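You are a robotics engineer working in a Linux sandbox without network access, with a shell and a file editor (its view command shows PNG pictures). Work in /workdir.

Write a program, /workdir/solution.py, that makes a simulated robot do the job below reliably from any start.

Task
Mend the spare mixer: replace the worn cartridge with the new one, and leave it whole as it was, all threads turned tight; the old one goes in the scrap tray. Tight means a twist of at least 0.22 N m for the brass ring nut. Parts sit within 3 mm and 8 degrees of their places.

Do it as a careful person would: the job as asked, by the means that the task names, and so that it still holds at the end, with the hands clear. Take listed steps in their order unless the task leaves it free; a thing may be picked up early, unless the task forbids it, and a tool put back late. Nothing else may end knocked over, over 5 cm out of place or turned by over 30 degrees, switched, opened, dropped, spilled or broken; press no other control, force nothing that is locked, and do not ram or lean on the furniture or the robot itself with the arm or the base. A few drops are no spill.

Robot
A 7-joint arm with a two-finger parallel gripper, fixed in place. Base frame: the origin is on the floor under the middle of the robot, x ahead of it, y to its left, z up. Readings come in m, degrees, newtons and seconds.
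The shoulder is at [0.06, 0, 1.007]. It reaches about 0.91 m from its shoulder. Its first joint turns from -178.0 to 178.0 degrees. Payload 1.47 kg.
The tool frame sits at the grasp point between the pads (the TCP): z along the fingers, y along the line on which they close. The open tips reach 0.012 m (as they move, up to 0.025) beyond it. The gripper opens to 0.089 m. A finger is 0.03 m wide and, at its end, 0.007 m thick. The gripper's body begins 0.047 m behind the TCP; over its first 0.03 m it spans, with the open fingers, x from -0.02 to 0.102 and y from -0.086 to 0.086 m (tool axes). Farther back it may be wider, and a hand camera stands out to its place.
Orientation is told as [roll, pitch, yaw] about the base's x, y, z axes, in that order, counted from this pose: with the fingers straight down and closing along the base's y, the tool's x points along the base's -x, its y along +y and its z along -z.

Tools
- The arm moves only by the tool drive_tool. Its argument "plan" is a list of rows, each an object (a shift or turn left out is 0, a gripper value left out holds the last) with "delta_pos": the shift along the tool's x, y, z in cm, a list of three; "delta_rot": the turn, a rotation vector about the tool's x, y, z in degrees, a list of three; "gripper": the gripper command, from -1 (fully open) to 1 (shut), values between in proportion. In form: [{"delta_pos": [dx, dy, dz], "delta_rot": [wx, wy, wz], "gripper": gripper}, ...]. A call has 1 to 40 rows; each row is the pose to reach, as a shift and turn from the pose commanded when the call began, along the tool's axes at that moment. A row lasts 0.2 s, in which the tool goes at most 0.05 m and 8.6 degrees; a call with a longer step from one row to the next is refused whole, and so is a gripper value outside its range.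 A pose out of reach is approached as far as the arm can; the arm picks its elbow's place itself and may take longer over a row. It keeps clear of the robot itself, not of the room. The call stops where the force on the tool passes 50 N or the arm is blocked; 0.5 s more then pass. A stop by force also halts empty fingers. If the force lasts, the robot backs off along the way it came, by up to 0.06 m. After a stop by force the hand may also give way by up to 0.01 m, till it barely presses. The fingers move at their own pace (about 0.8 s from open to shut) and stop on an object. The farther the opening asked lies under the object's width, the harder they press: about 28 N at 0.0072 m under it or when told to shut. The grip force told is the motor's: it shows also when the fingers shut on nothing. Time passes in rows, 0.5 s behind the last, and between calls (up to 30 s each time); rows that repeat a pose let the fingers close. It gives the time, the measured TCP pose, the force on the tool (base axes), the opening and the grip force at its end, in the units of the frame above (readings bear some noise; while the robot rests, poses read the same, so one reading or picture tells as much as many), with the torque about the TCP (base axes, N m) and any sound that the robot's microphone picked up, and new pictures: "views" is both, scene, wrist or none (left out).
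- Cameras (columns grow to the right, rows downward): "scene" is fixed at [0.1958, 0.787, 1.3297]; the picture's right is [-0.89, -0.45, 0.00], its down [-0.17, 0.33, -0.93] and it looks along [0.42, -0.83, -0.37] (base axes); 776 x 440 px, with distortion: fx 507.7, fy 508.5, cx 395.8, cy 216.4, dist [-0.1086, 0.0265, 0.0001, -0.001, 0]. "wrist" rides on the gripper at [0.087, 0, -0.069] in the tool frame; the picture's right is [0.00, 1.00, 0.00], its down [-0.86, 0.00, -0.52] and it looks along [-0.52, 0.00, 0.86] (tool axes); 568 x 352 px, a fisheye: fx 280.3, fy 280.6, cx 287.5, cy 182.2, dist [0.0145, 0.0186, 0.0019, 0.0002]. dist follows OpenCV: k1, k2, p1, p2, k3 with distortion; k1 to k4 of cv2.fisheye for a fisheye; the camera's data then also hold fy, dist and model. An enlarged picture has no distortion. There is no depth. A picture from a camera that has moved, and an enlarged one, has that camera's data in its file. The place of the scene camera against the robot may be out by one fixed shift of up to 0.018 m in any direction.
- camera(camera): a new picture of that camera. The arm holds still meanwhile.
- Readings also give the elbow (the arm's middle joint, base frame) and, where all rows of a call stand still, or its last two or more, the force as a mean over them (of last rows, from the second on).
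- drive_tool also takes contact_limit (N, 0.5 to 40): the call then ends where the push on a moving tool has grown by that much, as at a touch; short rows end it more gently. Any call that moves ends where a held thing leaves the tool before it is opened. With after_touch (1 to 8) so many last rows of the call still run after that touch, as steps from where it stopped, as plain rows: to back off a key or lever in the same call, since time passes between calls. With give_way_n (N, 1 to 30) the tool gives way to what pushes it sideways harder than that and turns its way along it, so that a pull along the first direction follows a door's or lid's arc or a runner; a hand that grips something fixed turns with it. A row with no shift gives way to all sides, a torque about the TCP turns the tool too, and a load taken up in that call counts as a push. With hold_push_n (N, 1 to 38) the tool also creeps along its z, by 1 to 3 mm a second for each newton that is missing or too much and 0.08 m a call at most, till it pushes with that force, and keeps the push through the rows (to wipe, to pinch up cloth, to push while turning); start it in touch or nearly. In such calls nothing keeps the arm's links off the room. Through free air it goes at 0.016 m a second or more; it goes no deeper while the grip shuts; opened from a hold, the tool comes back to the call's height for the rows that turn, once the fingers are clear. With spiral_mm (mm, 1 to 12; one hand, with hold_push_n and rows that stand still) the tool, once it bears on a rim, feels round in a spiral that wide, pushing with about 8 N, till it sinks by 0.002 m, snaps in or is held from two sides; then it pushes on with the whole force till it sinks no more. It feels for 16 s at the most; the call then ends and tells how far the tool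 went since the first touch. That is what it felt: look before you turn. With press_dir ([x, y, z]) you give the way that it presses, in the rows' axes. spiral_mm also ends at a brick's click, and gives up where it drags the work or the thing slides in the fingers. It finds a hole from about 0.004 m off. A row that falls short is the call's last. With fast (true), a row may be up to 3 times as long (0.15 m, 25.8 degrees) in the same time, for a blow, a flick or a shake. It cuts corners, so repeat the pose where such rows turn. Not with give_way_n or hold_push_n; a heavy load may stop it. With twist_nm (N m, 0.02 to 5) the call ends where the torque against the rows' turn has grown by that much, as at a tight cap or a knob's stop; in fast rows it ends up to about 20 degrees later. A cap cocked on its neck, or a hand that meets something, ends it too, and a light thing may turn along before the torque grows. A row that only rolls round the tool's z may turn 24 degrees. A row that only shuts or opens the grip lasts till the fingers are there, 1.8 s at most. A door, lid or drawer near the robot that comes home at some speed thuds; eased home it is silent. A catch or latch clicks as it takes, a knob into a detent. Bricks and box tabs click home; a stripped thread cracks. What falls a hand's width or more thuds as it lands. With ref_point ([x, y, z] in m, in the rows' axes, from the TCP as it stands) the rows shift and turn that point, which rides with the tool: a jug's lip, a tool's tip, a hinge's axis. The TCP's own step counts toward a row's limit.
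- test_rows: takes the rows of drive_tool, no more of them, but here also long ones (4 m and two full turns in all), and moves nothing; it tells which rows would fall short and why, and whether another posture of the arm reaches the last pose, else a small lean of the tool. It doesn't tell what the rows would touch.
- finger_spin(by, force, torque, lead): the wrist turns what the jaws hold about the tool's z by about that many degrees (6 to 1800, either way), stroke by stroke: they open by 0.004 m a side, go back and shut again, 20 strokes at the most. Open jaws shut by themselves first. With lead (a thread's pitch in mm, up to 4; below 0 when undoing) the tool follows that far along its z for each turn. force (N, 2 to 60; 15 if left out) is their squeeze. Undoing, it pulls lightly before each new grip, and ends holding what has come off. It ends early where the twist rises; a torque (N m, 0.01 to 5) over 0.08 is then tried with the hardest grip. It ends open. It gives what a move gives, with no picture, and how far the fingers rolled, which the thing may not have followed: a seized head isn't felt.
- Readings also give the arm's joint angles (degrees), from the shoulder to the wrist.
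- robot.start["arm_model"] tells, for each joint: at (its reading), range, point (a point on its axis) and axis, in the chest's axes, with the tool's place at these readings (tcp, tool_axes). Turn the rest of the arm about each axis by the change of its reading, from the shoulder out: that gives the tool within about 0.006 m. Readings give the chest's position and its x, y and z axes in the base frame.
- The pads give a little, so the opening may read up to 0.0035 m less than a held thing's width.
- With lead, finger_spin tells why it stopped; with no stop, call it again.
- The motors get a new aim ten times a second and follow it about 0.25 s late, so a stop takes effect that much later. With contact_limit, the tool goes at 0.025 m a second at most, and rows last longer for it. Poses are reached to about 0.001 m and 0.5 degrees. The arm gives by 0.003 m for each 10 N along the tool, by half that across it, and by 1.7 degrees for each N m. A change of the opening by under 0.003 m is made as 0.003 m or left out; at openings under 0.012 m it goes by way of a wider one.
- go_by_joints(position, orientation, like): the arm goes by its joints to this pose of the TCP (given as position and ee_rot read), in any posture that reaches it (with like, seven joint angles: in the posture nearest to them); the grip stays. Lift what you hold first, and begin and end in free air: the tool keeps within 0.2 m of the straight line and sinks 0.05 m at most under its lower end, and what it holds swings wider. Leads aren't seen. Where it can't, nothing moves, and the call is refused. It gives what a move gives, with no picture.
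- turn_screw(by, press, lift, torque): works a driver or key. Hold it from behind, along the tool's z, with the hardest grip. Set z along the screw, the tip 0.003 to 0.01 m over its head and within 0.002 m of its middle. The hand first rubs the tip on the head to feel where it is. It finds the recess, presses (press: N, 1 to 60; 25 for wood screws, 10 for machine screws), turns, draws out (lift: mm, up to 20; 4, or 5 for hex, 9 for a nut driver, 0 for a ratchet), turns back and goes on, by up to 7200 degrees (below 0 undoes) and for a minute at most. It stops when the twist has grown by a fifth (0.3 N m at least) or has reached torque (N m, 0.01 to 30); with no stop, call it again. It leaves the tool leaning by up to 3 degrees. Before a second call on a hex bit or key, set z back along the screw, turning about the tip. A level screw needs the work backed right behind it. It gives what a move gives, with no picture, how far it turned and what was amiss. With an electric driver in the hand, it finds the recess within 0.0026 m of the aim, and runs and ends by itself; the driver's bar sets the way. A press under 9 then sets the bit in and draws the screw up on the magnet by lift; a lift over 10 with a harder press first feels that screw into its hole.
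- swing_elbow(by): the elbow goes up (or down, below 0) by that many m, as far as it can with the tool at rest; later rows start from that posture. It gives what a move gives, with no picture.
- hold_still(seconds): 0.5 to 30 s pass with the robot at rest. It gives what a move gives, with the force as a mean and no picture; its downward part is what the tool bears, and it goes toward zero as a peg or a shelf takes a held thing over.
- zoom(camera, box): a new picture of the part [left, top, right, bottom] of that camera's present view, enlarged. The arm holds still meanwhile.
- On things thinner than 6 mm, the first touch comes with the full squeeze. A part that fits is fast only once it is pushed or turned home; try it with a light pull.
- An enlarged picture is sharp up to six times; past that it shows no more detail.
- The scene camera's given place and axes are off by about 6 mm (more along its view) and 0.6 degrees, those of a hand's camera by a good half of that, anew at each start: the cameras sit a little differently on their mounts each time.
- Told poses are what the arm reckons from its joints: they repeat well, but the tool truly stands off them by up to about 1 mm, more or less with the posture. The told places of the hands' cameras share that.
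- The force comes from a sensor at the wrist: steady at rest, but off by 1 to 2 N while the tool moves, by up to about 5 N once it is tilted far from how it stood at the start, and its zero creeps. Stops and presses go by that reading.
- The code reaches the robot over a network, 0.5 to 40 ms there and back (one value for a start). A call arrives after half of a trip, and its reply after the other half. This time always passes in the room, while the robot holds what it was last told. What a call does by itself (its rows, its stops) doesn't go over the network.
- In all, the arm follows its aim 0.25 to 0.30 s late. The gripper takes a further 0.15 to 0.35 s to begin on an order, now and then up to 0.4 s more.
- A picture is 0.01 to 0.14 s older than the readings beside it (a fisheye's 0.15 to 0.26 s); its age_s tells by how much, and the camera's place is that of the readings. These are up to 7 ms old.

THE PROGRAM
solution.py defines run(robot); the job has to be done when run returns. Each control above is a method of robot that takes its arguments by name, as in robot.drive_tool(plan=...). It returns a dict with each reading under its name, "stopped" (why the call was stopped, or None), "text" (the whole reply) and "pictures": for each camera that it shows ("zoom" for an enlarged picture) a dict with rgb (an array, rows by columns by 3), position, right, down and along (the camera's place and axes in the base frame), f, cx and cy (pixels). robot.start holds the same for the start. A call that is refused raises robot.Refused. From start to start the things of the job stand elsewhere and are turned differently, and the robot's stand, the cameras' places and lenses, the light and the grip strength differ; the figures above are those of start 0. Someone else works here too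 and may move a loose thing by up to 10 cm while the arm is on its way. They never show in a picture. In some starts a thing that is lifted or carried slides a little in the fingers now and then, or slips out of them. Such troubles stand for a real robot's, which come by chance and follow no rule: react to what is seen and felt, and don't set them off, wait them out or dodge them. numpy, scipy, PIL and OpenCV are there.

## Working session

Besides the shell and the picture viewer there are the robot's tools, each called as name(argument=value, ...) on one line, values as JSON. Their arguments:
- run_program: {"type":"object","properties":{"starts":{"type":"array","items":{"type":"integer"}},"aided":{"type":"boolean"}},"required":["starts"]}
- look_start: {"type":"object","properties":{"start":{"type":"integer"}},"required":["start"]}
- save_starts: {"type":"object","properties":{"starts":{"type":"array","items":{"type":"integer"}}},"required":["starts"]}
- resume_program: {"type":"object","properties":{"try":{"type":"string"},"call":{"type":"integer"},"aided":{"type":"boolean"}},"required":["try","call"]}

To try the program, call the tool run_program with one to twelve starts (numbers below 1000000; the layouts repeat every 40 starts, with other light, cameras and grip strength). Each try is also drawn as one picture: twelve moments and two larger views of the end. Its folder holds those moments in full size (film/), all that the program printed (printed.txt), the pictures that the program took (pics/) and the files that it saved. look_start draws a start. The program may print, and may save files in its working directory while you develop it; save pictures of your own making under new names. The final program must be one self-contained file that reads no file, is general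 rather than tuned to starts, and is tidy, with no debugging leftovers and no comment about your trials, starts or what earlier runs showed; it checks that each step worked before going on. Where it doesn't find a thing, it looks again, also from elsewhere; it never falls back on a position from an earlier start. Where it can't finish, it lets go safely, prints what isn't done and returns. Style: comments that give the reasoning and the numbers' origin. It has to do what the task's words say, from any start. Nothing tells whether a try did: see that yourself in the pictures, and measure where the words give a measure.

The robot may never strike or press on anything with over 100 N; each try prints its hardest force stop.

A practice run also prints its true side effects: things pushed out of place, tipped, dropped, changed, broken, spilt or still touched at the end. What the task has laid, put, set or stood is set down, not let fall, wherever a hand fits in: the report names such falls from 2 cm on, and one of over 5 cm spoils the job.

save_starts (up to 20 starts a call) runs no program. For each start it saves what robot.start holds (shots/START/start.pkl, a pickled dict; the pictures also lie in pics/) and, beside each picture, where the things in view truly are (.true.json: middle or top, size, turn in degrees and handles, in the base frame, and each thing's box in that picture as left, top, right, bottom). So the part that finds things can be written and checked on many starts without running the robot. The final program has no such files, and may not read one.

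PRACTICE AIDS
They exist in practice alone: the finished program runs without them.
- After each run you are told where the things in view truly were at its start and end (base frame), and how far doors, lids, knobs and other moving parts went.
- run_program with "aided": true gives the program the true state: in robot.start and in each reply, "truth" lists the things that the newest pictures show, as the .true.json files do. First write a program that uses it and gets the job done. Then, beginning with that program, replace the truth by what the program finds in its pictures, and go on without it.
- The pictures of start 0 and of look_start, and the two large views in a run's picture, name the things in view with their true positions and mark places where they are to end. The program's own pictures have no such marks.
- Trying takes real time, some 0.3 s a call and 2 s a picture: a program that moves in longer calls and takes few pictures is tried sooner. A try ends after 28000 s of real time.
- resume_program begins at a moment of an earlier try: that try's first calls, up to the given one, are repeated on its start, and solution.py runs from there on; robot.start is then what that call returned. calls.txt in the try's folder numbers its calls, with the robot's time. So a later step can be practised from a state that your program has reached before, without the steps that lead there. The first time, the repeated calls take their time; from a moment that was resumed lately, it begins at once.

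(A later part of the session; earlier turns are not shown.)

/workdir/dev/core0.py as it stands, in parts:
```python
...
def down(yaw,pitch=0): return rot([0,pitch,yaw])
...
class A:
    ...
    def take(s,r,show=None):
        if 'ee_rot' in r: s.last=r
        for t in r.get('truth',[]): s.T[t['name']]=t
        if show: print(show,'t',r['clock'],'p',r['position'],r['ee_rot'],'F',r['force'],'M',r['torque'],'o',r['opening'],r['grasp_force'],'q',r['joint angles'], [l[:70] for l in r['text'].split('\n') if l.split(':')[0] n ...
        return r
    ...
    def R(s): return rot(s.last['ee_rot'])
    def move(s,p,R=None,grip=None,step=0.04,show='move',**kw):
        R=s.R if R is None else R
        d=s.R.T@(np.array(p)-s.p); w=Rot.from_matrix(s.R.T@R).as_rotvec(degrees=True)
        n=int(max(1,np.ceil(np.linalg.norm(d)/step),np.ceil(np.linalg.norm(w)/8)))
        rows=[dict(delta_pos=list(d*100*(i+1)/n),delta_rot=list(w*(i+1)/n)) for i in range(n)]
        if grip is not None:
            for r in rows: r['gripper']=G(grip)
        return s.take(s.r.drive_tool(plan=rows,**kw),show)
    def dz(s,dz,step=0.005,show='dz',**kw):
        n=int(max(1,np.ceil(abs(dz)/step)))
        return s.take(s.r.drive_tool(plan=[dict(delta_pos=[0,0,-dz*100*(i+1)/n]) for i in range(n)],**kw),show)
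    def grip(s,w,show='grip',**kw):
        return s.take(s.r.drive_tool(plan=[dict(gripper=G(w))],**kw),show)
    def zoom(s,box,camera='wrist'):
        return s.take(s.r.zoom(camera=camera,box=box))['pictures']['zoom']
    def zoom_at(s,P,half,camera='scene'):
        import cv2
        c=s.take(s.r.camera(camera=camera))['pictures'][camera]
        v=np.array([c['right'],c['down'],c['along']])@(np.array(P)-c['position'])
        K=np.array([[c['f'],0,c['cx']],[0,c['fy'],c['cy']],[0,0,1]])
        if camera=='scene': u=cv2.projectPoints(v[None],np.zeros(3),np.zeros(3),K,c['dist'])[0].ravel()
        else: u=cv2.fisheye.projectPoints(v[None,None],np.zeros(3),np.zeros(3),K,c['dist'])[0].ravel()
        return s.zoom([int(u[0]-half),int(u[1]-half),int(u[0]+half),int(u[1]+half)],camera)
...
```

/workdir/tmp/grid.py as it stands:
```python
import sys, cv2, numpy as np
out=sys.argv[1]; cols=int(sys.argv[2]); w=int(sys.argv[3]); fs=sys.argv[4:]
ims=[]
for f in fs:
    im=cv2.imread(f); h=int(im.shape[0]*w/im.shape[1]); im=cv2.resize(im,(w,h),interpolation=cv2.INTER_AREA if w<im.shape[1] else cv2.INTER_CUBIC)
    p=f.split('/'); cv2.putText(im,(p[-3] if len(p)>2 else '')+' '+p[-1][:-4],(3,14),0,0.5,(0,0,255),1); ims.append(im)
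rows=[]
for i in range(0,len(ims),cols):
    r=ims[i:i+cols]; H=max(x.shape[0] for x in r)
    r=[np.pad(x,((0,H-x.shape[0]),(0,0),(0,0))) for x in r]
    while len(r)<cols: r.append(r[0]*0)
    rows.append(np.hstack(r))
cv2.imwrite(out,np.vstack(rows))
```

```bash
cd /workdir; cat runs/010_start0/printed.txt | sed 's/ q \[[^]]*\]//' | cut -c1-190 | head -14; python3 tmp/grid.py tmp/g.jpg 4 400 runs/010_start0/pics/*zoom.png
```

```text
grip t 174.2 p [0.5413, 0.2595, 0.913] [0.3, 0.0, 110.8] F [0.2, 0.3, -0.1] M [-0.04, 0.02, -0.01] o 0.0299 27.5 ['mean force: [0.13, 0.18, -0.04]']
dz t 174.9 p [0.5412, 0.2597, 0.9421] [0.4, 0.0, 110.8] F [0.0, 0.0, -0.5] M [0.01, 0.0, 0.01] o 0.0299 0.3 []
     [('new cartr', [0.543, 0.258, 0.927], 66.0, 1)]
     [('new cartr', [0.672, 0.1, 1.03], -145.0, 1)]
dz t 183.7 p [0.6725, 0.0951, 1.038] [0.3, 0.2, -100.0] F [-0.1, -0.3, -0.2] M [0.02, 0.02, 0.0] o 0.0299 27.8 ['stopped in row 5: the force on the tool changed by as much as was aske']
     [('spare mix', [0.628, 0.064, 0.928], -145.0, 0), ('new cartr', [0.672, 0.1, 1.022], -145.0, 1)]
grip t 185.0 p [0.6725, 0.0951, 1.038] [0.3, 0.2, -100.0] F [0.0, -0.1, -0.5] M [0.02, -0.01, -0.01] o 0.0495 0.0 ['mean force: [0.08, -0.14, -0.45]']
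dz t 186.5 p [0.6724, 0.0952, 1.0765] [0.2, 0.2, -100.0] F [0.1, -0.3, -0.1] M [0.05, 0.01, -0.01] o 0.0495 0.1 []
     [('spare mix', [0.628, 0.064, 0.928], -145.0, 0), ('new cartr', [0.667, 0.086, 1.013], -154.0, 30)]
grip t 193.6 p [0.5821, -0.1907, 0.9008] [0.0, 0.2, -145.0] F [-0.3, -0.1, -0.1] M [0.06, 0.04, 0.0] o 0.046 27.6 ['mean force: [-0.03, -0.03, -0.06]']
     [('brass rin', [0.672, 0.096, 1.038], 2.0, 0)]
dz t 203.6 p [0.6725, 0.0959, 1.0581] [0.4, -0.1, -60.4] F [0.9, -0.2, -0.1] M [0.03, -0.06, -0.01] o 0.0455 27.7 ['stopped in row 3: the force on the tool changed by as much as was aske']
     [('spare mix', [0.628, 0.064, 0.928], -145.0, 0), ('brass rin', [0.673, 0.096, 1.036], 2.0, 0)]
turn t 206.3 p [0.6724, 0.096, 1.0584] [-0.2, -0.3, 99.5] F [0.8, 1.0, 1.2] M [0.12, -0.09, 0.01] o 0.0455 27.0 []
```

View /workdir/tmp/g.jpg

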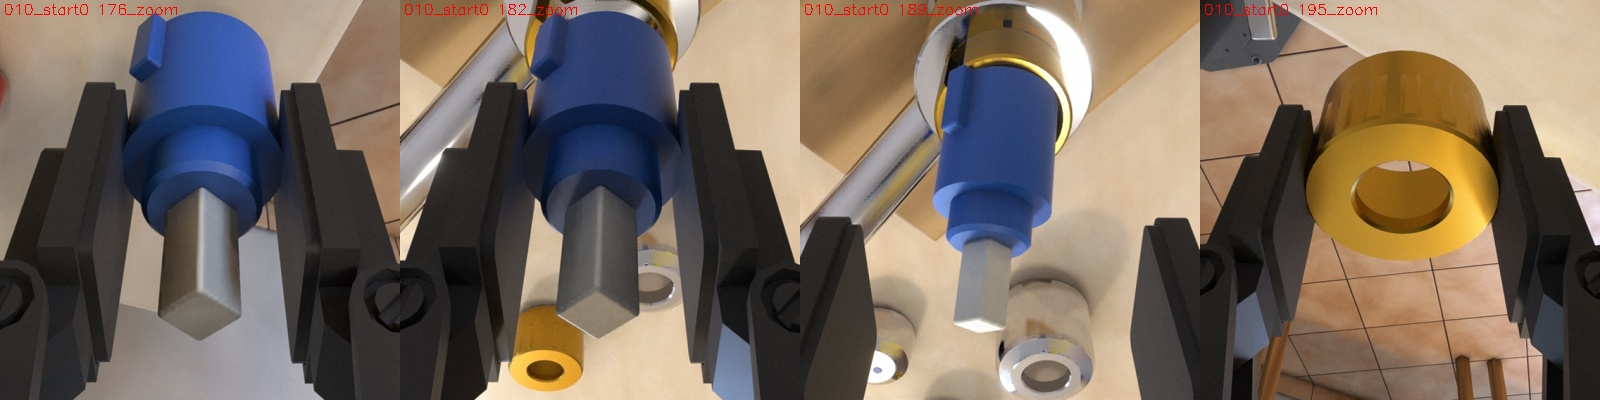

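```bash
cd /workdir; cat > dev/e5.py <<'E'
def run(robot):
    a=A(robot)
    d=np.array(a.T['chrome dome']['centre']); yaw=a.T['chrome dome']['yaw']
    top=np.array([d[0],d[1],1.045])
    def look(P,half=60):
        robot.hold_still(seconds=0.5); a.zoom_at(P,half,'wrist')
    a.move([0.5,0.1,1.2],down(-180),show=None)
    for y,off in [(-180,[-0.08,0,0.13]),(-180,[0,0,0.04]),(-90,[0,0,0.04]),(-30,[0,0,0.04]),(-30,[-0.06,0.03,0.1]),(-120,[-0.06,-0.05,0.1]),(-180,[-0.03,0.05,0.04]),(-270,[0,0,0.04]),(-270,[-0.06,-0.04,0.1]),(-320,[0,0,0.04]),(-200,[-0.02,0,0.06])]:
        a.move(top+off,down(y),show=None); look(top)
    a.grip(0)
    for k in range(5): a.move(top+[0,0,0.04],down(yaw))
    a.dz(-0.03,contact_limit=2)
    a.take(robot.hold_still(seconds=0.5),'still')
    a.dz(0.02)
    for k in range(3): a.move(top+[0,0,0.04],down(yaw))
    a.dz(-0.03,contact_limit=2,step=0.001)
    a.dz(0.02)
    a.move(top+[-0.1,-0.15,0.05],down(yaw))
    for w in (0.089,0.053,0.045,0.03,0):
        a.grip(w,show=None); a.zoom([134,170,434,352])
    a.move(top+[-0.1,-0.15,0.0],down(yaw))
    for w in (0,0.03,0.045,0.053,0.07,0.089):
        a.move([top[0]-0.1,top[1]-0.15,0.90],down(yaw),grip=w,show=None); a.grip(w,show=None)
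        a.dz(-0.03,contact_limit=2,show='tip %.3f'%w)
    a.dz(0.2,step=0.04)
    for y in (-180,-90):
      a.move([0.55,-0.05,1.15],down(y),show=None); a.zoom_at([0.55,-0.05,1.23],80)
    a.move([0.55,-0.05,1.15],down(-145),show=None); a.zoom_at([0.55,-0.05,1.23],80)
    a.move([0.55,-0.05,1.15],down(-235),show=None); a.zoom_at([0.55,-0.05,1.23],80)
E
cat dev/core0.py dev/e5.py > solution.py
```

```text
(no output)
```

run_program(starts=[0], aided=true)

```text
start 0: the program crashed; ended at 7 s after 5 calls; force stops 0; side effects: none; picture: runs/011_start0/film.png
truly, at the start (base frame, m): spare mixer middle [0.628, 0.064, 0.928], turned -145.0 degrees; new cartridge middle [0.543, 0.258, 0.897], turned 66.0 degrees; chrome dome middle [0.672, 0.095, 0.994], turned -145.0 degrees; mixer lever middle [0.644, 0.076, 1.032], turned -145.0 degrees; mixer scrap top [0.639, 0.318, 0.869], turned -32.0 degrees
truly, at the end (base frame, m): spare mixer middle [0.628, 0.064, 0.928], turned -145.0 degrees; new cartridge middle [0.543, 0.258, 0.897], turned 66.0 degrees; chrome dome middle [0.672, 0.095, 0.994], turned -145.0 degrees; mixer lever middle [0.644, 0.076, 1.032], turned -145.0 degrees; mixer scrap top [0.639, 0.318, 0.869], turned -32.0 degrees; water bottle cap middle [0.88, -0.09, 1.075], turned -90.0 degrees; scrap tray middle [0.639, 0.318, 0.876], turned -32.0 degrees; water bottle middle [0.88, -0.09, 0.971], turned -90.0 degrees; milk pan lid middle [0.87, 0.326, 0.957], turned -90.0 degrees; milk pan middle [0.87, 0.26, 0.904], turned -90.0 degrees
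Traceback (most recent call last):
  File "solution.py", line 61, in run
    a.move(top+off,down(y),show=None); look(top)
                                       ~~~~^^^^^
  File "solution.py", line 58, in look
    robot.hold_still(seconds=0.5); a.zoom_at(P,half,'wrist')
                                   ~~~~~~~~~^^^^^^^^^^^^^^^^
  File "solution.py", line 42, in zoom_at
    return s.zoom([int(u[0]-half),int(u[1]-half),int(u[0]+half),int(u[1]+half)],camera)
           ~~~~~~^^^^^^^^^^^^^^^^^^^^^^^^^^^^^^^^^^^^^^^^^^^^^^^^^^^^^^^^^^^^^^^^^^^^^^
  File "solution.py", line 34, in zoom
    return s.take(s.r.zoom(camera=camera,box=box))['pictures']['zoom']
                  ~~~~~~~~^^^^^^^^^^^^^^^^^^^^^^^
Refused: -22 is not a number from 0 to 352
```

```bash
cd /workdir; python3 - <<'E'
s=open('dev/core0.py').read()
s=s.replace("        return s.zoom([int(u[0]-half)","        u=np.clip(u,half,np.array(c['rgb'].shape[1::-1])-half)\n        return s.zoom([int(u[0]-half)")
open('dev/core0.py','w').write(s)
s=open('dev/e5.py').read()
s=s.replace("(-180,[-0.08,0,0.13])","(-180,[-0.04,0,0.1])")
open('dev/e5.py','w').write(s)
E
cat dev/core0.py dev/e5.py > solution.py
```

```text
(no output)
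```

run_program(starts=[0], aided=true)

```text
start 0: the program ran to its end; ended at 101 s after 102 calls; force stops 1, the hardest at 50 N; side effects: none; picture: runs/012_start0/film.png
truly, at the start (base frame, m): spare mixer middle [0.628, 0.064, 0.928], turned -145.0 degrees; new cartridge middle [0.543, 0.258, 0.897], turned 66.0 degrees; chrome dome middle [0.672, 0.095, 0.994], turned -145.0 degrees; mixer lever middle [0.644, 0.076, 1.032], turned -145.0 degrees; mixer scrap top [0.639, 0.318, 0.869], turned -32.0 degrees
truly, at the end (base frame, m): spare mixer middle [0.62, 0.071, 0.928], turned -150.0 degrees; new cartridge middle [0.543, 0.258, 0.897], turned 66.0 degrees; chrome dome middle [0.668, 0.098, 0.994], turned -150.0 degrees; mixer lever middle [0.638, 0.081, 1.032], turned -150.0 degrees; mixer scrap top [0.639, 0.318, 0.869], turned -32.0 degrees; water bottle cap middle [0.88, -0.09, 1.075], turned -90.0 degrees; water bottle middle [0.88, -0.09, 0.971], turned -90.0 degrees
truly, parts that move: kettle switch turns from 0 (shut) to 14 (open) degrees: 0 at the start, 0 to 0 on the way, 0 at the end; kettle lid turns from 0 (shut) to 82 (open) degrees: -0 at the start, -0 to -0 on the way, -0 at the end; dishwasher program dial turns from 0 (shut) to 240 (open) degrees: 0 at the start, 0 to 0 on the way, 0 at the end
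 o 0.0 22.6 q [10.3, 36.3, -3.4, 46.5, 2.2, 97.7, -27.0] []
dz t 59.1 p [0.6722, 0.0946, 1.0692] [-0.4, -0.3, -145.1] F [-0.2, -0.2, 0.0] M [0.02, 0.0, 0.0] o 0.0 22.6 q [10.5, 34.2, -3.3, 52.6, 2.1, 93.7, -27.0] ['stopped in row 19: the force on the tool changed by as much as was ask']
dz t 60.6 p [0.6727, 0.0947, 1.0888] [-0.4, -0.3, -145.1] F [0.0, 0.1, -0.4] M [-0.02, 0.0, 0.0] o 0.0 22.6 q [10.2, 37.1, -3.2, 44.5, 2.2, 99.0, -26.9] []
move t 62.2 p [0.5718, -0.0546, 1.0946] [0.0, 0.1, -144.8] F [0.3, 0.2, -0.3] M [-0.04, 0.03, 0.0] o 0.0 22.9 q [0.8, 7.7, -7.7, 86.8, 1.1, 85.5, -42.0] []
move t 70.0 p [0.5721, -0.0552, 1.0448] [0.3, -0.1, -144.9] F [0.2, 0.2, -0.8] M [-0.02, 0.02, 0.0] o 0.0 22.7 q [0.9, 6.9, -7.5, 95.9, 0.6, 77.1, -41.8] []
tip 0.000 t 73.5 p [0.5723, -0.0545, 0.8891] [0.1, 0.0, -144.9] F [-0.2, 0.1, 0.2] M [-0.01, 0.03, 0.0] o 0.0 22.6 q [0.4, 13.4, -6.9, 113.7, 2.0, 52.9, -42.6] ['stopped in row 4: the force on the tool changed by as much as was aske']
tip 0.030 t 76.4 p [0.5712, -0.056, 0.898] [-0.3, 0.3, -144.9] F [-0.7, -0.7, -1.3] M [0.01, -0.06, 0.05] o 0.0299 0.1 q [0.1, 12.6, -6.9, 113.1, 2.4, 54.4, -43.2] ['stopped in row 2: the force on the tool changed by as much as was aske']
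tip 0.045 t 79.3 p [0.5712, -0.0573, 0.8967] [0.2, 0.0, -144.9] F [-0.1, -0.5, -0.7] M [-0.01, -0.01, 0.05] o 0.0449 0.1 q [0.2, 12.7, -7.0, 113.4, 1.7, 53.9, -42.6] ['stopped in row 2: the force on the tool changed by as much as was aske']
tip 0.053 t 83.0 p [0.571, -0.0571, 0.8873] [0.2, 0.0, -144.7] F [-0.2, -0.1, 0.3] M [0.03, 0.05, 0.0] o 0.0528 0.4 q [0.1, 13.3, -6.9, 114.1, 1.8, 52.5, -42.9] ['stops so far: 1, the hardest at 50 N', 'stopped in row 4: the force on the tool changed by as much as was aske']
tip 0.070 t 85.9 p [0.5693, -0.0585, 0.8935] [0.4, 0.3, -144.6] F [-1.5, -2.4, -2.3] M [0.05, -0.19, 0.17] o 0.0693 0.0 q [0.0, 12.3, -6.9, 114.5, 1.7, 52.8, -43.2] ['stops so far: 1, the hardest at 50 N', 'stopped in row 2: the force on the tool changed by as much as was aske']
tip 0.089 t 88.9 p [0.5694, -0.0574, 0.8934] [0.7, 0.5, -144.5] F [-6.8, -4.4, -4.0] M [0.09, -0.66, 0.62] o 0.088 0.2 q [0.1, 12.1, -6.8, 114.8, 1.6, 52.3, -43.0] ['stops so far: 1, the hardest at 50 N', 'stopped in row 2: the force on the tool changed by as much as was aske']
dz t 91.2 p [0.5729, -0.054, 1.0958] [0.1, -0.3, -145.4] F [0.0, 0.1, -0.1] M [-0.01, 0.0, 0.0] o 0.0889 0.0 q [0.1, 8.2, -6.6, 85.9, 0.7, 86.1, -41.1] ['stops so far: 1, the hardest at 50 N']
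```

```bash
cd /workdir; cat runs/012_start0/printed.txt | sed 's/ q \[[^]]*\]//' | cut -c1-130 | head -14; python3 tmp/grid.py tmp/g.jpg 4 480 $(ls runs/012_start0/pics/*zoom.png | tail -9) $(ls runs/012_start0/pics/*zoom.png | head -3)
```

```text
grip t 43.8 p [0.652, 0.0955, 1.1047] [0.1, 0.2, 160.2] F [0.2, 0.2, -0.5] M [-0.03, 0.01, -0.01] o 0.0 22.9 ['mean force: [0.05, 
move t 45.8 p [0.672, 0.0944, 1.0853] [0.2, 0.1, -144.9] F [0.1, -0.3, -0.9] M [0.05, 0.01, 0.0] o 0.0 22.7 []
move t 46.5 p [0.6712, 0.0953, 1.0855] [0.2, 0.1, -145.1] F [0.3, -0.3, -0.7] M [0.03, 0.04, 0.0] o 0.0 22.9 []
move t 47.2 p [0.673, 0.095, 1.0843] [-0.3, 0.2, -145.1] F [-0.1, 0.3, -0.3] M [-0.05, -0.01, 0.0] o 0.0 23.2 []
move t 48.0 p [0.6721, 0.0949, 1.0854] [0.1, -0.4, -145.1] F [0.7, -0.4, -0.8] M [0.06, 0.1, -0.01] o 0.0 23.0 []
move t 48.7 p [0.6719, 0.0949, 1.0853] [-0.3, 0.2, -144.6] F [-0.2, -0.1, -0.3] M [0.02, -0.03, -0.01] o 0.0 23.2 []
dz t 50.3 p [0.6718, 0.0949, 1.0692] [-0.3, 0.1, -144.6] F [-0.2, -0.2, 0.3] M [0.04, 0.0, 0.0] o 0.0 23.1 ['stopped in row 5: the
still t 51.3 p [0.6718, 0.0948, 1.0692] [-0.3, 0.2, -144.6] F [-0.1, -0.3, 0.1] M [0.05, 0.01, 0.0] o 0.0 22.5 ['mean force: [-0.1
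dz t 52.6 p [0.6719, 0.0946, 1.0893] [-0.3, 0.2, -144.6] F [-0.2, 0.0, -0.7] M [0.0, -0.04, 0.0] o 0.0 22.7 []
move t 53.4 p [0.6713, 0.0958, 1.0846] [0.2, 0.0, -145.1] F [0.2, -0.2, -0.7] M [0.02, 0.03, 0.0] o 0.0 22.2 []
move t 54.1 p [0.6723, 0.0946, 1.0853] [0.2, 0.1, -145.1] F [0.0, -0.2, -0.6] M [0.02, 0.0, 0.0] o 0.0 23.0 []
move t 54.8 p [0.6723, 0.0947, 1.0852] [-0.4, -0.3, -145.1] F [0.2, 0.2, -0.4] M [-0.03, 0.02, 0.0] o 0.0 22.6 []
dz t 59.1 p [0.6722, 0.0946, 1.0692] [-0.4, -0.3, -145.1] F [-0.2, -0.2, 0.0] M [0.02, 0.0, 0.0] o 0.0 22.6 ['stopped in row 19: t
dz t 60.6 p [0.6727, 0.0947, 1.0888] [-0.4, -0.3, -145.1] F [0.0, 0.1, -0.4] M [-0.02, 0.0, 0.0] o 0.0 22.6 []
```

View /workdir/tmp/g.jpg

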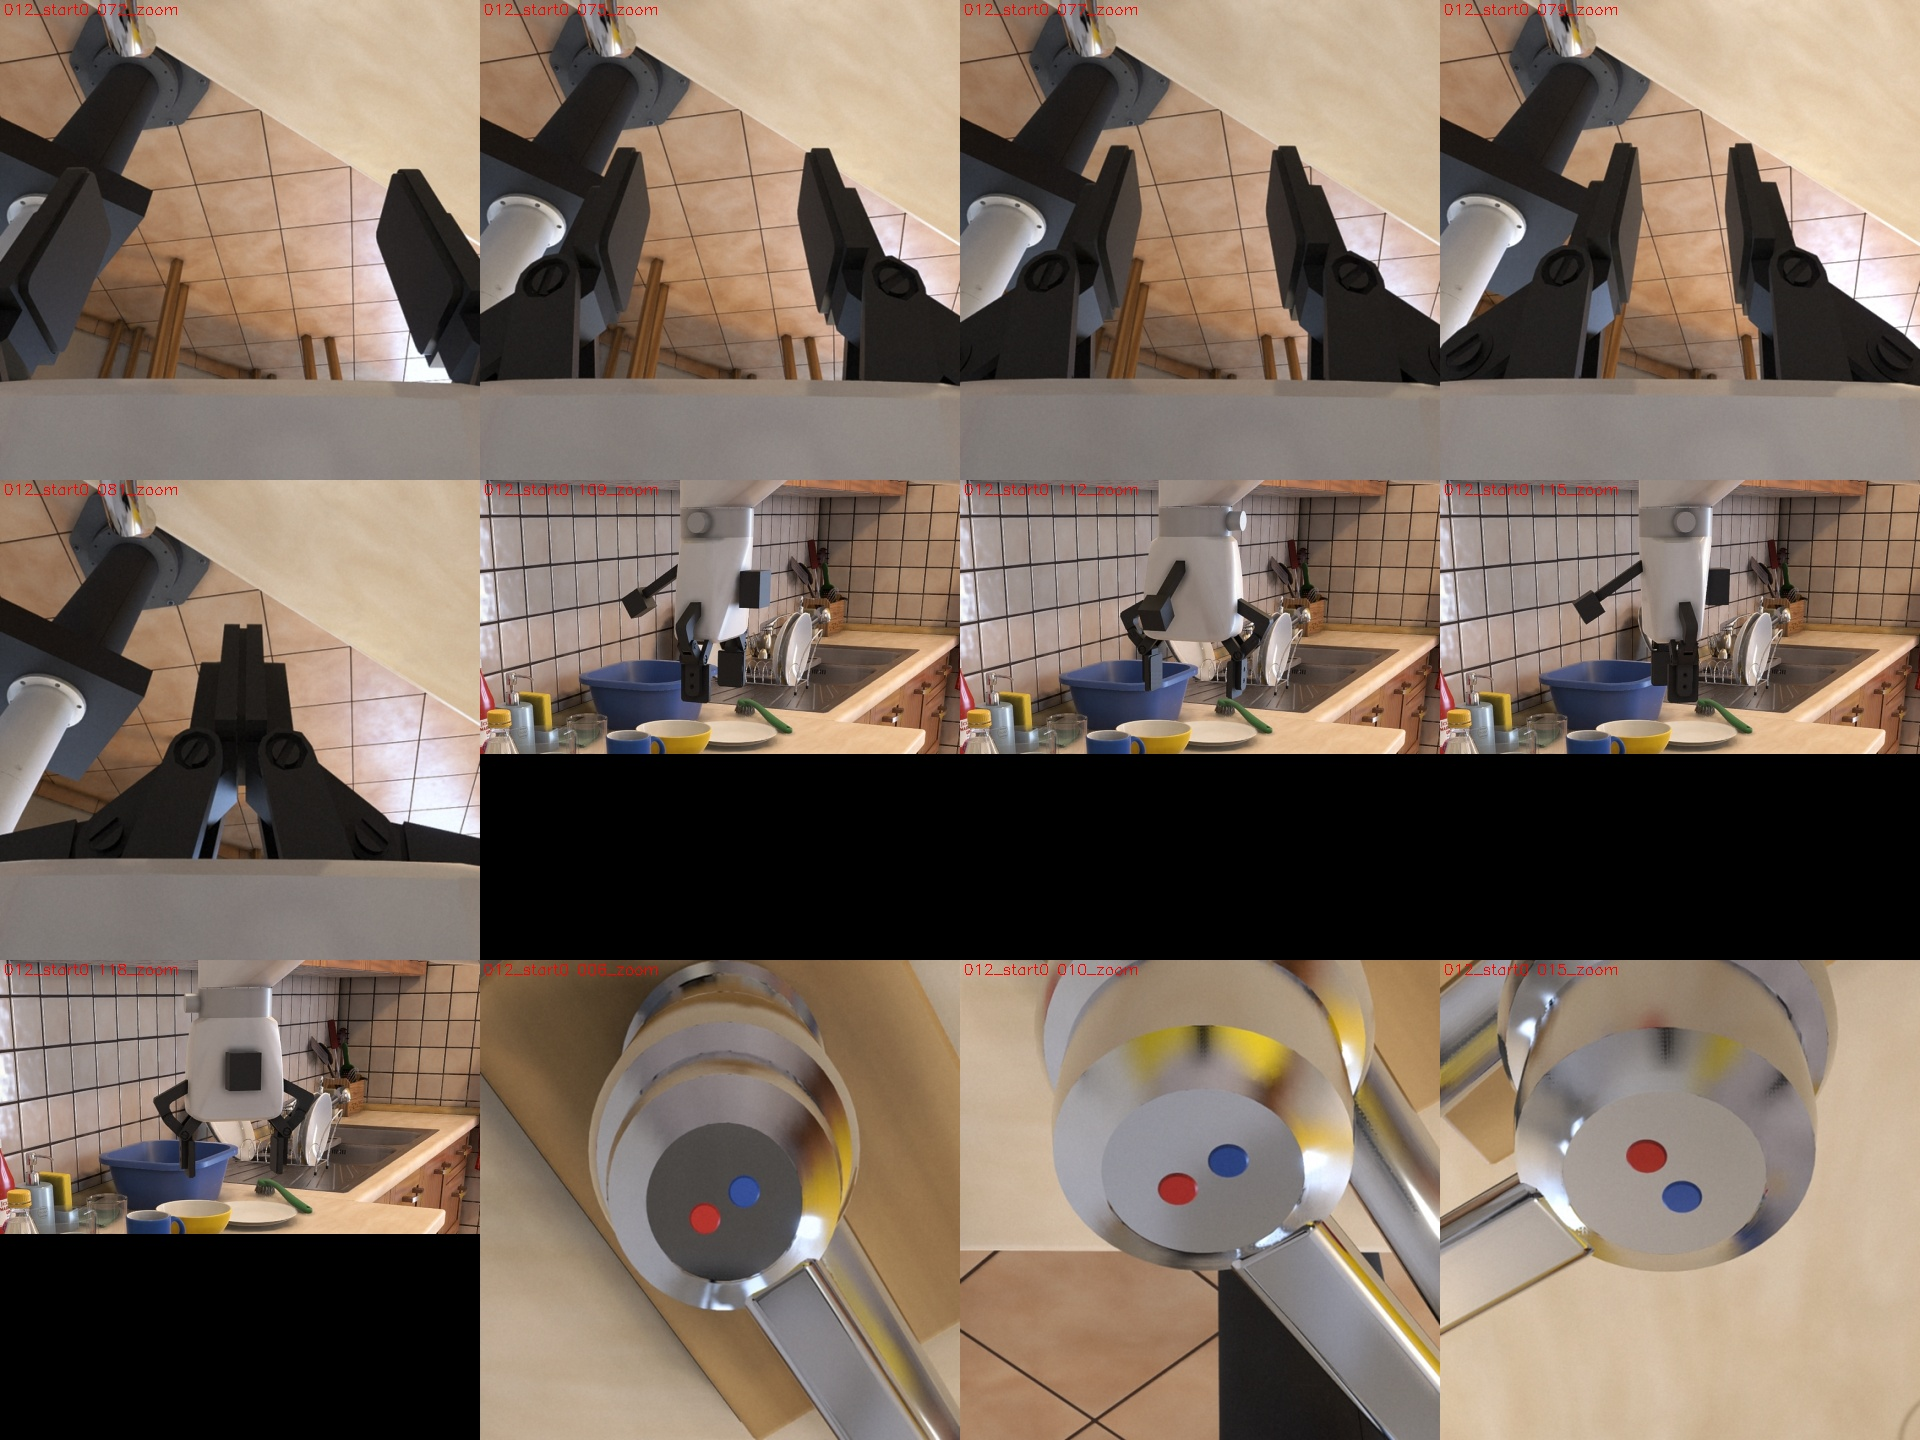

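```bash
cd /workdir; cat > dev/e6.py <<'E'
def run(robot):
    a=A(robot)
    P=np.array([0.6,-0.1,1.1]); R=down(-180)
    a.move([0.5,0.1,1.2],R,show=None); a.move(P,R,show=None)
    def rows(l,tag):
        r=a.take(robot.drive_tool(plan=[dict(delta_pos=list(R.T@np.array(d)/10),delta_rot=list(w)) for d,w in l]))
        st[:]+=l[-1][0]
        print(tag,np.round(st,1),'err',np.round((a.p-P)*1000-st,1),r['ee_rot'],r['joint angles'])
    st=np.zeros(3); Z=[0,0,0]
    for s in (1,-1):
        for i in range(7): rows([([0,0.3*s,0],Z)],'y')
    for s in (1,-1):
        for i in range(5): rows([([0.3*s,0,0],Z)],'x')
    for k in range(2):
      for d in ([10,0,0],[-10,0,0],[0,10,0],[0,-10,0],[0,0,-10],[0,0,-10],[0,0,20]):
        rows([(d,Z),([0,0,0],Z)] if k else [(d,Z)],'big%d %s'%(k,d))
    for k in range(4):
        rows([([0,0,0],[0,0,0])],'still')
    for k in range(4):
        rows([([0,0,0],[0,0,8]),([0,0,0],[0,0,0])],'wig')
    for k in range(4):
        rows([([2*np.cos(t)*(1-t/13),2*np.sin(t)*(1-t/13),0],Z) for t in np.arange(0,13.1,1)],'spiral')
E
cat dev/core0.py dev/e6.py > solution.py
```

```text
(no output)
```

run_program(starts=[0])

```text
start 0: the program ran to its end; ended at 57 s after 52 calls; force stops 0; side effects: none; picture: runs/013_start0/film.png
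truly, at the start (base frame, m): spare mixer middle [0.628, 0.064, 0.928], turned -145.0 degrees; new cartridge middle [0.543, 0.258, 0.897], turned 66.0 degrees; chrome dome middle [0.672, 0.095, 0.994], turned -145.0 degrees; mixer lever middle [0.644, 0.076, 1.032], turned -145.0 degrees; mixer scrap top [0.639, 0.318, 0.869], turned -32.0 degrees
truly, at the end (base frame, m): spare mixer middle [0.628, 0.064, 0.928], turned -145.0 degrees; new cartridge middle [0.543, 0.258, 0.897], turned 66.0 degrees; chrome dome middle [0.672, 0.095, 0.994], turned -145.0 degrees; mixer lever middle [0.644, 0.076, 1.032], turned -145.0 degrees; mixer scrap top [0.639, 0.318, 0.869], turned -32.0 degrees; water bottle cap middle [0.88, -0.09, 1.075], turned -90.0 degrees; water bottle middle [0.88, -0.09, 0.971], turned -90.0 degrees; measuring jug middle [0.93, -0.26, 0.937], turned -90.0 degrees; dishwasher program dial middle [0.518, -0.34, 0.747], turned to 0.0 degrees (shut 0.0, open 240.0)
truly, parts that move: dishwasher program dial turns from 0 (shut) to 240 (open) degrees: 0 at the start, 0 to 0 on the way, 0 at the end
 0.8 -0.5] [0.0, -0.2, -180.0] [6.4, 16.3, -19.9, 75.5, 5.4, 89.3, -12.8]
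big0 [0, -10, 0] [0. 0. 0.] err [0.9 2.2 0.2] [-0.1, -0.1, -180.0] [5.6, 16.7, -20.1, 74.8, 5.7, 89.6, -13.9]
big0 [0, 0, -10] [  0.   0. -10.] err [ 1.1  2.  -0.2] [0.0, -0.2, -180.0] [5.7, 16.3, -20.1, 77.1, 5.5, 87.7, -13.8]
big0 [0, 0, -10] [  0.   0. -20.] err [1.  1.9 0.9] [0.0, -0.1, -180.0] [5.9, 15.9, -20.0, 79.1, 5.4, 86.0, -13.8]
big0 [0, 0, 20] [0. 0. 0.] err [ 1.   2.1 -0.6] [0.0, -0.2, -180.0] [5.4, 16.7, -19.9, 74.9, 5.6, 89.5, -13.8]
big1 [10, 0, 0] [0. 0. 0.] err [ 0.6  1.8 -0.1] [0.0, -0.1, -180.0] [8.5, 17.0, -23.9, 74.9, 6.8, 89.6, -14.6]
big1 [-10, 0, 0] [0. 0. 0.] err [0.6 0.8 0.4] [0.0, -0.1, -180.0] [8.3, 17.0, -23.9, 74.8, 6.8, 89.6, -14.7]
big1 [0, 10, 0] [0. 0. 0.] err [1.  2.1 0.7] [0.0, -0.1, -179.9] [8.3, 17.1, -23.7, 74.6, 6.8, 89.8, -14.6]
big1 [0, -10, 0] [0. 0. 0.] err [ 0.8  0.8 -0.6] [0.0, -0.2, 180.0] [8.2, 17.1, -23.7, 74.9, 6.7, 89.6, -14.6]
big1 [0, 0, -10] [0. 0. 0.] err [ 0.6  1.6 -0.1] [0.0, -0.2, -180.0] [8.2, 17.0, -23.6, 74.9, 6.7, 89.6, -14.5]
big1 [0, 0, -10] [0. 0. 0.] err [ 0.5  1.8 -0.6] [0.0, -0.2, -180.0] [8.1, 16.9, -23.5, 75.0, 6.6, 89.5, -14.5]
big1 [0, 0, 20] [0. 0. 0.] err [ 0.7  1.5 -0.2] [0.0, -0.2, -180.0] [7.9, 17.0, -23.3, 74.9, 6.6, 89.6, -14.5]
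still [0. 0. 0.] err [ 0.7  1.5 -0.1] [0.0, -0.2, -180.0] [8.0, 17.0, -23.3, 74.9, 6.6, 89.6, -14.5]
still [0. 0. 0.] err [ 0.7  1.5 -0.1] [0.0, -0.2, -180.0] [8.0, 17.0, -23.3, 74.9, 6.6, 89.6, -14.5]
still [0. 0. 0.] err [ 0.7  1.5 -0.1] [0.0, -0.2, -180.0] [8.0, 17.0, -23.3, 74.9, 6.6, 89.6, -14.5]
still [0. 0. 0.] err [ 0.7  1.5 -0.1] [0.0, -0.2, -180.0] [8.0, 17.0, -23.3, 74.9, 6.6, 89.6, -14.5]
wig [0. 0. 0.] err [ 0.7  1.6 -0.2] [0.0, -0.2, -179.7] [7.8, 17.0, -23.1, 74.9, 6.5, 89.6, -14.7]
wig [0. 0. 0.] err [ 0.8  1.7 -0.3] [0.0, -0.2, -179.5] [7.6, 16.9, -22.9, 74.9, 6.5, 89.6, -14.8]
wig [0. 0. 0.] err [ 0.7  1.7 -0.2] [0.0, -0.2, -179.8] [7.5, 16.9, -22.7, 74.9, 6.4, 89.6, -14.6]
wig [0. 0. 0.] err [ 0.7  1.6 -0.1] [0.0, -0.2, -180.0] [7.4, 16.9, -22.5, 74.9, 6.4, 89.6, -14.4]
spiral [0. 0. 0.] err [ 1.3  1.2 -0.1] [0.0, -0.1, 180.0] [7.3, 17.0, -22.5, 74.7, 6.4, 89.6, -14.3]
spiral [0. 0. 0.] err [0.8 1.7 0. ] [0.0, -0.1, 180.0] [7.3, 16.9, -22.4, 74.9, 6.3, 89.6, -14.3]
spiral [0. 0. 0.] err [0.8 1.3 0.1] [0.0, -0.1, 180.0] [7.2, 16.9, -22.3, 74.9, 6.3, 89.6, -14.3]
spiral [0. 0. 0.] err [ 0.5  1.6 -0.4] [0.0, -0.1, 180.0] [7.2, 16.8, -22.3, 75.0, 6.3, 89.5, -14.3]
```

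```bash
cd /workdir; cat $(ls -d runs/* | tail -1)/printed.txt | head -40
```

```text
y [0.  0.3 0. ] err [0.5 1.4 0.1] [0.0, -0.2, -180.0] [5.7, 16.7, -20.4, 74.9, 5.7, 89.6, -14.0]
y [0.  0.6 0. ] err [0.5 1.1 0.2] [0.0, -0.2, -180.0] [5.7, 16.7, -20.4, 74.8, 5.7, 89.6, -14.0]
y [0.  0.9 0. ] err [0.3 1.6 0. ] [0.0, -0.2, -180.0] [5.8, 16.6, -20.3, 75.0, 5.7, 89.5, -13.9]
y [0.  1.2 0. ] err [1.3 2.  0.1] [0.0, -0.2, -180.0] [5.8, 16.8, -20.3, 74.8, 5.7, 89.6, -13.8]
y [0.  1.5 0. ] err [1.3 1.6 0. ] [0.0, -0.2, -180.0] [5.8, 16.8, -20.3, 74.8, 5.7, 89.6, -13.8]
y [0.  1.8 0. ] err [1.3 1.3 0. ] [0.0, -0.2, -180.0] [5.8, 16.8, -20.3, 74.8, 5.7, 89.6, -13.8]
y [0.  2.1 0. ] err [0.8 1.9 0. ] [0.0, -0.2, -180.0] [5.9, 16.6, -20.3, 75.0, 5.7, 89.5, -13.7]
y [0.  1.8 0. ] err [1.3 1.2 0. ] [0.0, -0.2, -180.0] [5.8, 16.8, -20.3, 74.8, 5.7, 89.6, -13.8]
y [0.  1.5 0. ] err [ 1.3  1.6 -0.1] [0.0, -0.2, -180.0] [5.8, 16.8, -20.3, 74.8, 5.7, 89.6, -13.8]
y [0.  1.2 0. ] err [1.3 1.9 0. ] [0.0, -0.2, -180.0] [5.8, 16.8, -20.3, 74.8, 5.7, 89.6, -13.8]
y [0.  0.9 0. ] err [1.3 2.2 0. ] [0.0, -0.2, -180.0] [5.8, 16.8, -20.3, 74.8, 5.7, 89.6, -13.8]
y [0.  0.6 0. ] err [ 0.7  0.9 -0.3] [0.0, -0.2, -180.0] [5.7, 16.7, -20.3, 74.9, 5.7, 89.6, -13.9]
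y [0.  0.3 0. ] err [ 0.7  1.4 -0.2] [0.0, -0.2, -180.0] [5.7, 16.7, -20.3, 74.9, 5.7, 89.6, -13.9]
y [ 0. -0.  0.] err [ 0.8  1.7 -0.3] [0.0, -0.2, -180.0] [5.7, 16.7, -20.3, 74.9, 5.7, 89.6, -13.9]
x [ 0.3 -0.   0. ] err [ 0.4  1.7 -0.2] [0.0, -0.2, -180.0] [5.7, 16.7, -20.3, 74.9, 5.7, 89.6, -13.9]
x [ 0.6 -0.   0. ] err [ 0.1  1.7 -0.2] [0.0, -0.2, -180.0] [5.7, 16.7, -20.3, 74.9, 5.7, 89.6, -13.9]
x [ 0.9 -0.   0. ] err [1.2 1.2 0.1] [0.0, -0.1, -180.0] [5.6, 17.1, -20.3, 74.4, 5.8, 89.7, -14.0]
x [ 1.2 -0.   0. ] err [0.8 1.3 0.1] [0.0, -0.2, -180.0] [5.6, 17.1, -20.3, 74.4, 5.8, 89.7, -14.0]
x [ 1.5 -0.   0. ] err [0.5 1.2 0.1] [0.0, -0.2, -180.0] [5.6, 17.1, -20.3, 74.4, 5.8, 89.7, -14.0]
x [ 1.2 -0.   0. ] err [0.8 1.3 0.1] [0.0, -0.2, -180.0] [5.6, 17.1, -20.3, 74.4, 5.8, 89.7, -14.0]
x [ 0.9 -0.   0. ] err [1.1 1.2 0.1] [0.0, -0.2, -180.0] [5.6, 17.1, -20.3, 74.4, 5.8, 89.7, -14.0]
x [ 0.6 -0.   0. ] err [1.4 1.3 0.1] [0.0, -0.2, -180.0] [5.6, 17.1, -20.3, 74.4, 5.8, 89.7, -14.0]
x [ 0.3 -0.   0. ] err [0.2 2.  0. ] [0.0, -0.2, -180.0] [5.7, 16.7, -20.3, 74.9, 5.7, 89.5, -13.9]
x [-0. -0.  0.] err [0.6 1.9 0.1] [0.0, -0.2, -180.0] [5.7, 16.7, -20.3, 74.9, 5.7, 89.6, -13.9]
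big0 [10, 0, 0] [10. -0.  0.] err [ 0.3  1.8 -0.5] [0.0, -0.2, -180.0] [5.1, 19.1, -20.2, 71.7, 6.5, 90.5, -14.1]
big0 [-10, 0, 0] [ 0. -0.  0.] err [ 0.8  1.4 -0.2] [0.0, -0.1, -180.0] [5.6, 16.8, -20.3, 74.8, 5.7, 89.5, -14.0]
big0 [0, 10, 0] [ 0. 10.  0.] err [ 0.7  0.8 -0.5] [0.0, -0.2, -180.0] [6.4, 16.3, -19.9, 75.5, 5.4, 89.3, -12.8]
big0 [0, -10, 0] [0. 0. 0.] err [0.9 2.2 0.2] [-0.1, -0.1, -180.0] [5.6, 16.7, -20.1, 74.8, 5.7, 89.6, -13.9]
big0 [0, 0, -10] [  0.   0. -10.] err [ 1.1  2.  -0.2] [0.0, -0.2, -180.0] [5.7, 16.3, -20.1, 77.1, 5.5, 87.7, -13.8]
big0 [0, 0, -10] [  0.   0. -20.] err [1.  1.9 0.9] [0.0, -0.1, -180.0] [5.9, 15.9, -20.0, 79.1, 5.4, 86.0, -13.8]
big0 [0, 0, 20] [0. 0. 0.] err [ 1.   2.1 -0.6] [0.0, -0.2, -180.0] [5.4, 16.7, -19.9, 74.9, 5.6, 89.5, -13.8]
big1 [10, 0, 0] [0. 0. 0.] err [ 0.6  1.8 -0.1] [0.0, -0.1, -180.0] [8.5, 17.0, -23.9, 74.9, 6.8, 89.6, -14.6]
big1 [-10, 0, 0] [0. 0. 0.] err [0.6 0.8 0.4] [0.0, -0.1, -180.0] [8.3, 17.0, -23.9, 74.8, 6.8, 89.6, -14.7]
big1 [0, 10, 0] [0. 0. 0.] err [1.  2.1 0.7] [0.0, -0.1, -179.9] [8.3, 17.1, -23.7, 74.6, 6.8, 89.8, -14.6]
big1 [0, -10, 0] [0. 0. 0.] err [ 0.8  0.8 -0.6] [0.0, -0.2, 180.0] [8.2, 17.1, -23.7, 74.9, 6.7, 89.6, -14.6]
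big1 [0, 0, -10] [0. 0. 0.] err [ 0.6  1.6 -0.1] [0.0, -0.2, -180.0] [8.2, 17.0, -23.6, 74.9, 6.7, 89.6, -14.5]
big1 [0, 0, -10] [0. 0. 0.] err [ 0.5  1.8 -0.6] [0.0, -0.2, -180.0] [8.1, 16.9, -23.5, 75.0, 6.6, 89.5, -14.5]
big1 [0, 0, 20] [0. 0. 0.] err [ 0.7  1.5 -0.2] [0.0, -0.2, -180.0] [7.9, 17.0, -23.3, 74.9, 6.6, 89.6, -14.5]
still [0. 0. 0.] err [ 0.7  1.5 -0.1] [0.0, -0.2, -180.0] [8.0, 17.0, -23.3, 74.9, 6.6, 89.6, -14.5]
still [0. 0. 0.] err [ 0.7  1.5 -0.1] [0.0, -0.2, -180.0] [8.0, 17.0, -23.3, 74.9, 6.6, 89.6, -14.5]
```

```bash
cd /workdir; cat > dev/off.py <<'E'
import json, glob, cv2, numpy as np
def load(f):
    d=json.load(open(f[:-4]+'.json')); d={k:(np.array(v) if isinstance(v,list) else v) for k,v in d.items()}
    d['rgb']=cv2.imread(f)[:,:,::-1].copy(); return d
E
cat > tmp/cal0.py <<'E'
import sys; sys.path.insert(0,'/workdir/dev')
from off import *
from scipy.optimize import least_squares
from scipy.spatial.transform import Rotation as Rot
fs=sorted(glob.glob('runs/012_start0/pics/*zoom.png'))[:11]
obs=[]
for f in fs:
    d=load(f); im=cv2.GaussianBlur(d['rgb'].astype(np.float32),(0,0),1)
    s=im.sum(2)+10
    out=[]
    for m in ((im[...,0]-np.maximum(im[...,1],im[...,2]))/s>0.22,(im[...,2]-im[...,0])/s>0.17):
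        n,lab,st,c=cv2.connectedComponentsWithStats(m.astype(np.uint8))
        k=1+np.argmax(st[1:,4]); out.append(c[k])
    obs.append((d,np.array(out)))
def proj(d,x,P):
    R=np.array([d['right'],d['down'],d['along']])
    v=((P-d['position'])@R.T-x[:3])@Rot.from_rotvec(x[3:6]).as_matrix()
    return v[:,:2]/v[:,2:]*d['f']+[d['cx'],d['cy']], v[:,2:]/d['f']
def res(x):
    P=np.array([[x[6],x[7],1.045],[x[8],x[9],1.045]])
    return np.concatenate([((proj(d,x,P)[0]-u)*proj(d,x,P)[1]*1000).ravel() for d,u in obs])
s=least_squares(res,[0,0,0,0,0,0,.67,.095,.67,.095],x_scale=0.001)
np.set_printoptions(precision=3,suppress=True)
print(s.x[:3]*1000,np.degrees(s.x[3:6]),s.x[6:]*1000,np.linalg.norm(s.x[6:8]-s.x[8:]),(s.x[6:8]+s.x[8:])/2*1000, np.degrees(np.arctan2(*(s.x[8:]-s.x[6:8])[::-1])));print(res(s.x).reshape(-1,4))
np.save('tmp/cal0.npy',s.x[:6])
E
python3 tmp/cal0.py
```

```text
[11.16  13.127 16.082] [ 4.65  -4.925  0.96 ] [663.049 101.112 671.087  90.339] 0.013441257326690038 [667.068  95.726] -53.27204371383542
[[ -1.585   5.766   2.504   1.38 ]
 [ -2.971   7.161   1.374   3.474]
 [ -5.928  -1.665  -1.325   2.715]
 [  0.717  -4.645  -0.867   0.823]
 [  8.491   3.959   7.005   9.03 ]
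 [ -5.426  -4.971   0.496  -3.349]
 [  0.994   2.165   6.492  -2.104]
 [ -2.611 -15.443   2.418   0.878]
 [-23.85  -20.626   5.391   7.505]
 [  7.482   0.085   1.118   0.136]
 [ -1.095   6.481   1.177   1.242]]
```

```bash
cd /workdir; cat > tmp/cal0.py <<'E'
import sys; sys.path.insert(0,'/workdir/dev')
from off import *
from scipy.optimize import least_squares
from scipy.spatial.transform import Rotation as Rot
fs=sorted(glob.glob('runs/012_start0/pics/*zoom.png'))[:11]
obs=[]
for f in fs:
    d=load(f); im=cv2.GaussianBlur(d['rgb'].astype(np.float32),(0,0),1)
    s=im.sum(2)+10
    out=[]
    R=np.array([d['right'],d['down'],d['along']]); v=R@([.672,.095,1.045]-d['position']); u0=v[:2]/v[2]*d['f']+[d['cx'],d['cy']]
    yy,xx=np.mgrid[:568,:568]; near=np.hypot(xx-u0[0],yy-u0[1])<0.011*d['f']/v[2]
    for m in ((im[...,0]-np.maximum(im[...,1],im[...,2]))/s,(im[...,2]-im[...,0])/s):
        m=(m-np.median(m[near]))*near; m=m>0.5*m.max()
        n,lab,st,c=cv2.connectedComponentsWithStats(m.astype(np.uint8))
        k=1+np.argmax(st[1:,4]); out.append(c[k])
    obs.append((d,np.array(out)))
def proj(d,x,P):
    R=np.array([d['right'],d['down'],d['along']])
    v=((P-d['position'])@R.T-x[:3])@Rot.from_rotvec(x[3:6]).as_matrix()
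    return v[:,:2]/v[:,2:]*d['f']+[d['cx'],d['cy']], v[:,2:]/d['f']
def res(x):
    P=np.array([[x[6],x[7],1.045],[x[8],x[9],1.045]])
    return np.concatenate([((proj(d,x,P)[0]-u)*proj(d,x,P)[1]*1000).ravel() for d,u in obs])
s=least_squares(res,[0,0,0,0,0,0,.67,.095,.67,.095],x_scale=0.001)
np.set_printoptions(precision=3,suppress=True)
print(s.x[:3]*1000,np.degrees(s.x[3:6]),s.x[6:]*1000,np.linalg.norm(s.x[6:8]-s.x[8:]),(s.x[6:8]+s.x[8:])/2*1000, np.degrees(np.arctan2(*(s.x[8:]-s.x[6:8])[::-1])));print(res(s.x).reshape(-1,4))
np.save('tmp/cal0.npy',s.x[:6])
E
python3 tmp/cal0.py
```

```text
[1.756 3.679 0.387] [ 0.191 -0.282 -0.235] [668.846  97.19  673.408  90.597] 0.008017176954529807 [671.127  93.894] -55.31853889094836
[[-0.099 -0.007 -0.113 -0.024]
 [ 0.067  0.093  0.066  0.098]
 [-0.036  0.099 -0.036  0.128]
 [ 0.108  0.008  0.096 -0.002]
 [ 0.021  0.029  0.022  0.029]
 [ 0.091 -0.003  0.118  0.006]
 [-0.073  0.058 -0.069  0.074]
 [ 0.115 -0.145  0.123 -0.174]
 [ 0.018  0.03   0.018 -0.014]
 [-0.072 -0.047 -0.046 -0.067]
 [-0.113 -0.082 -0.206 -0.086]]
```

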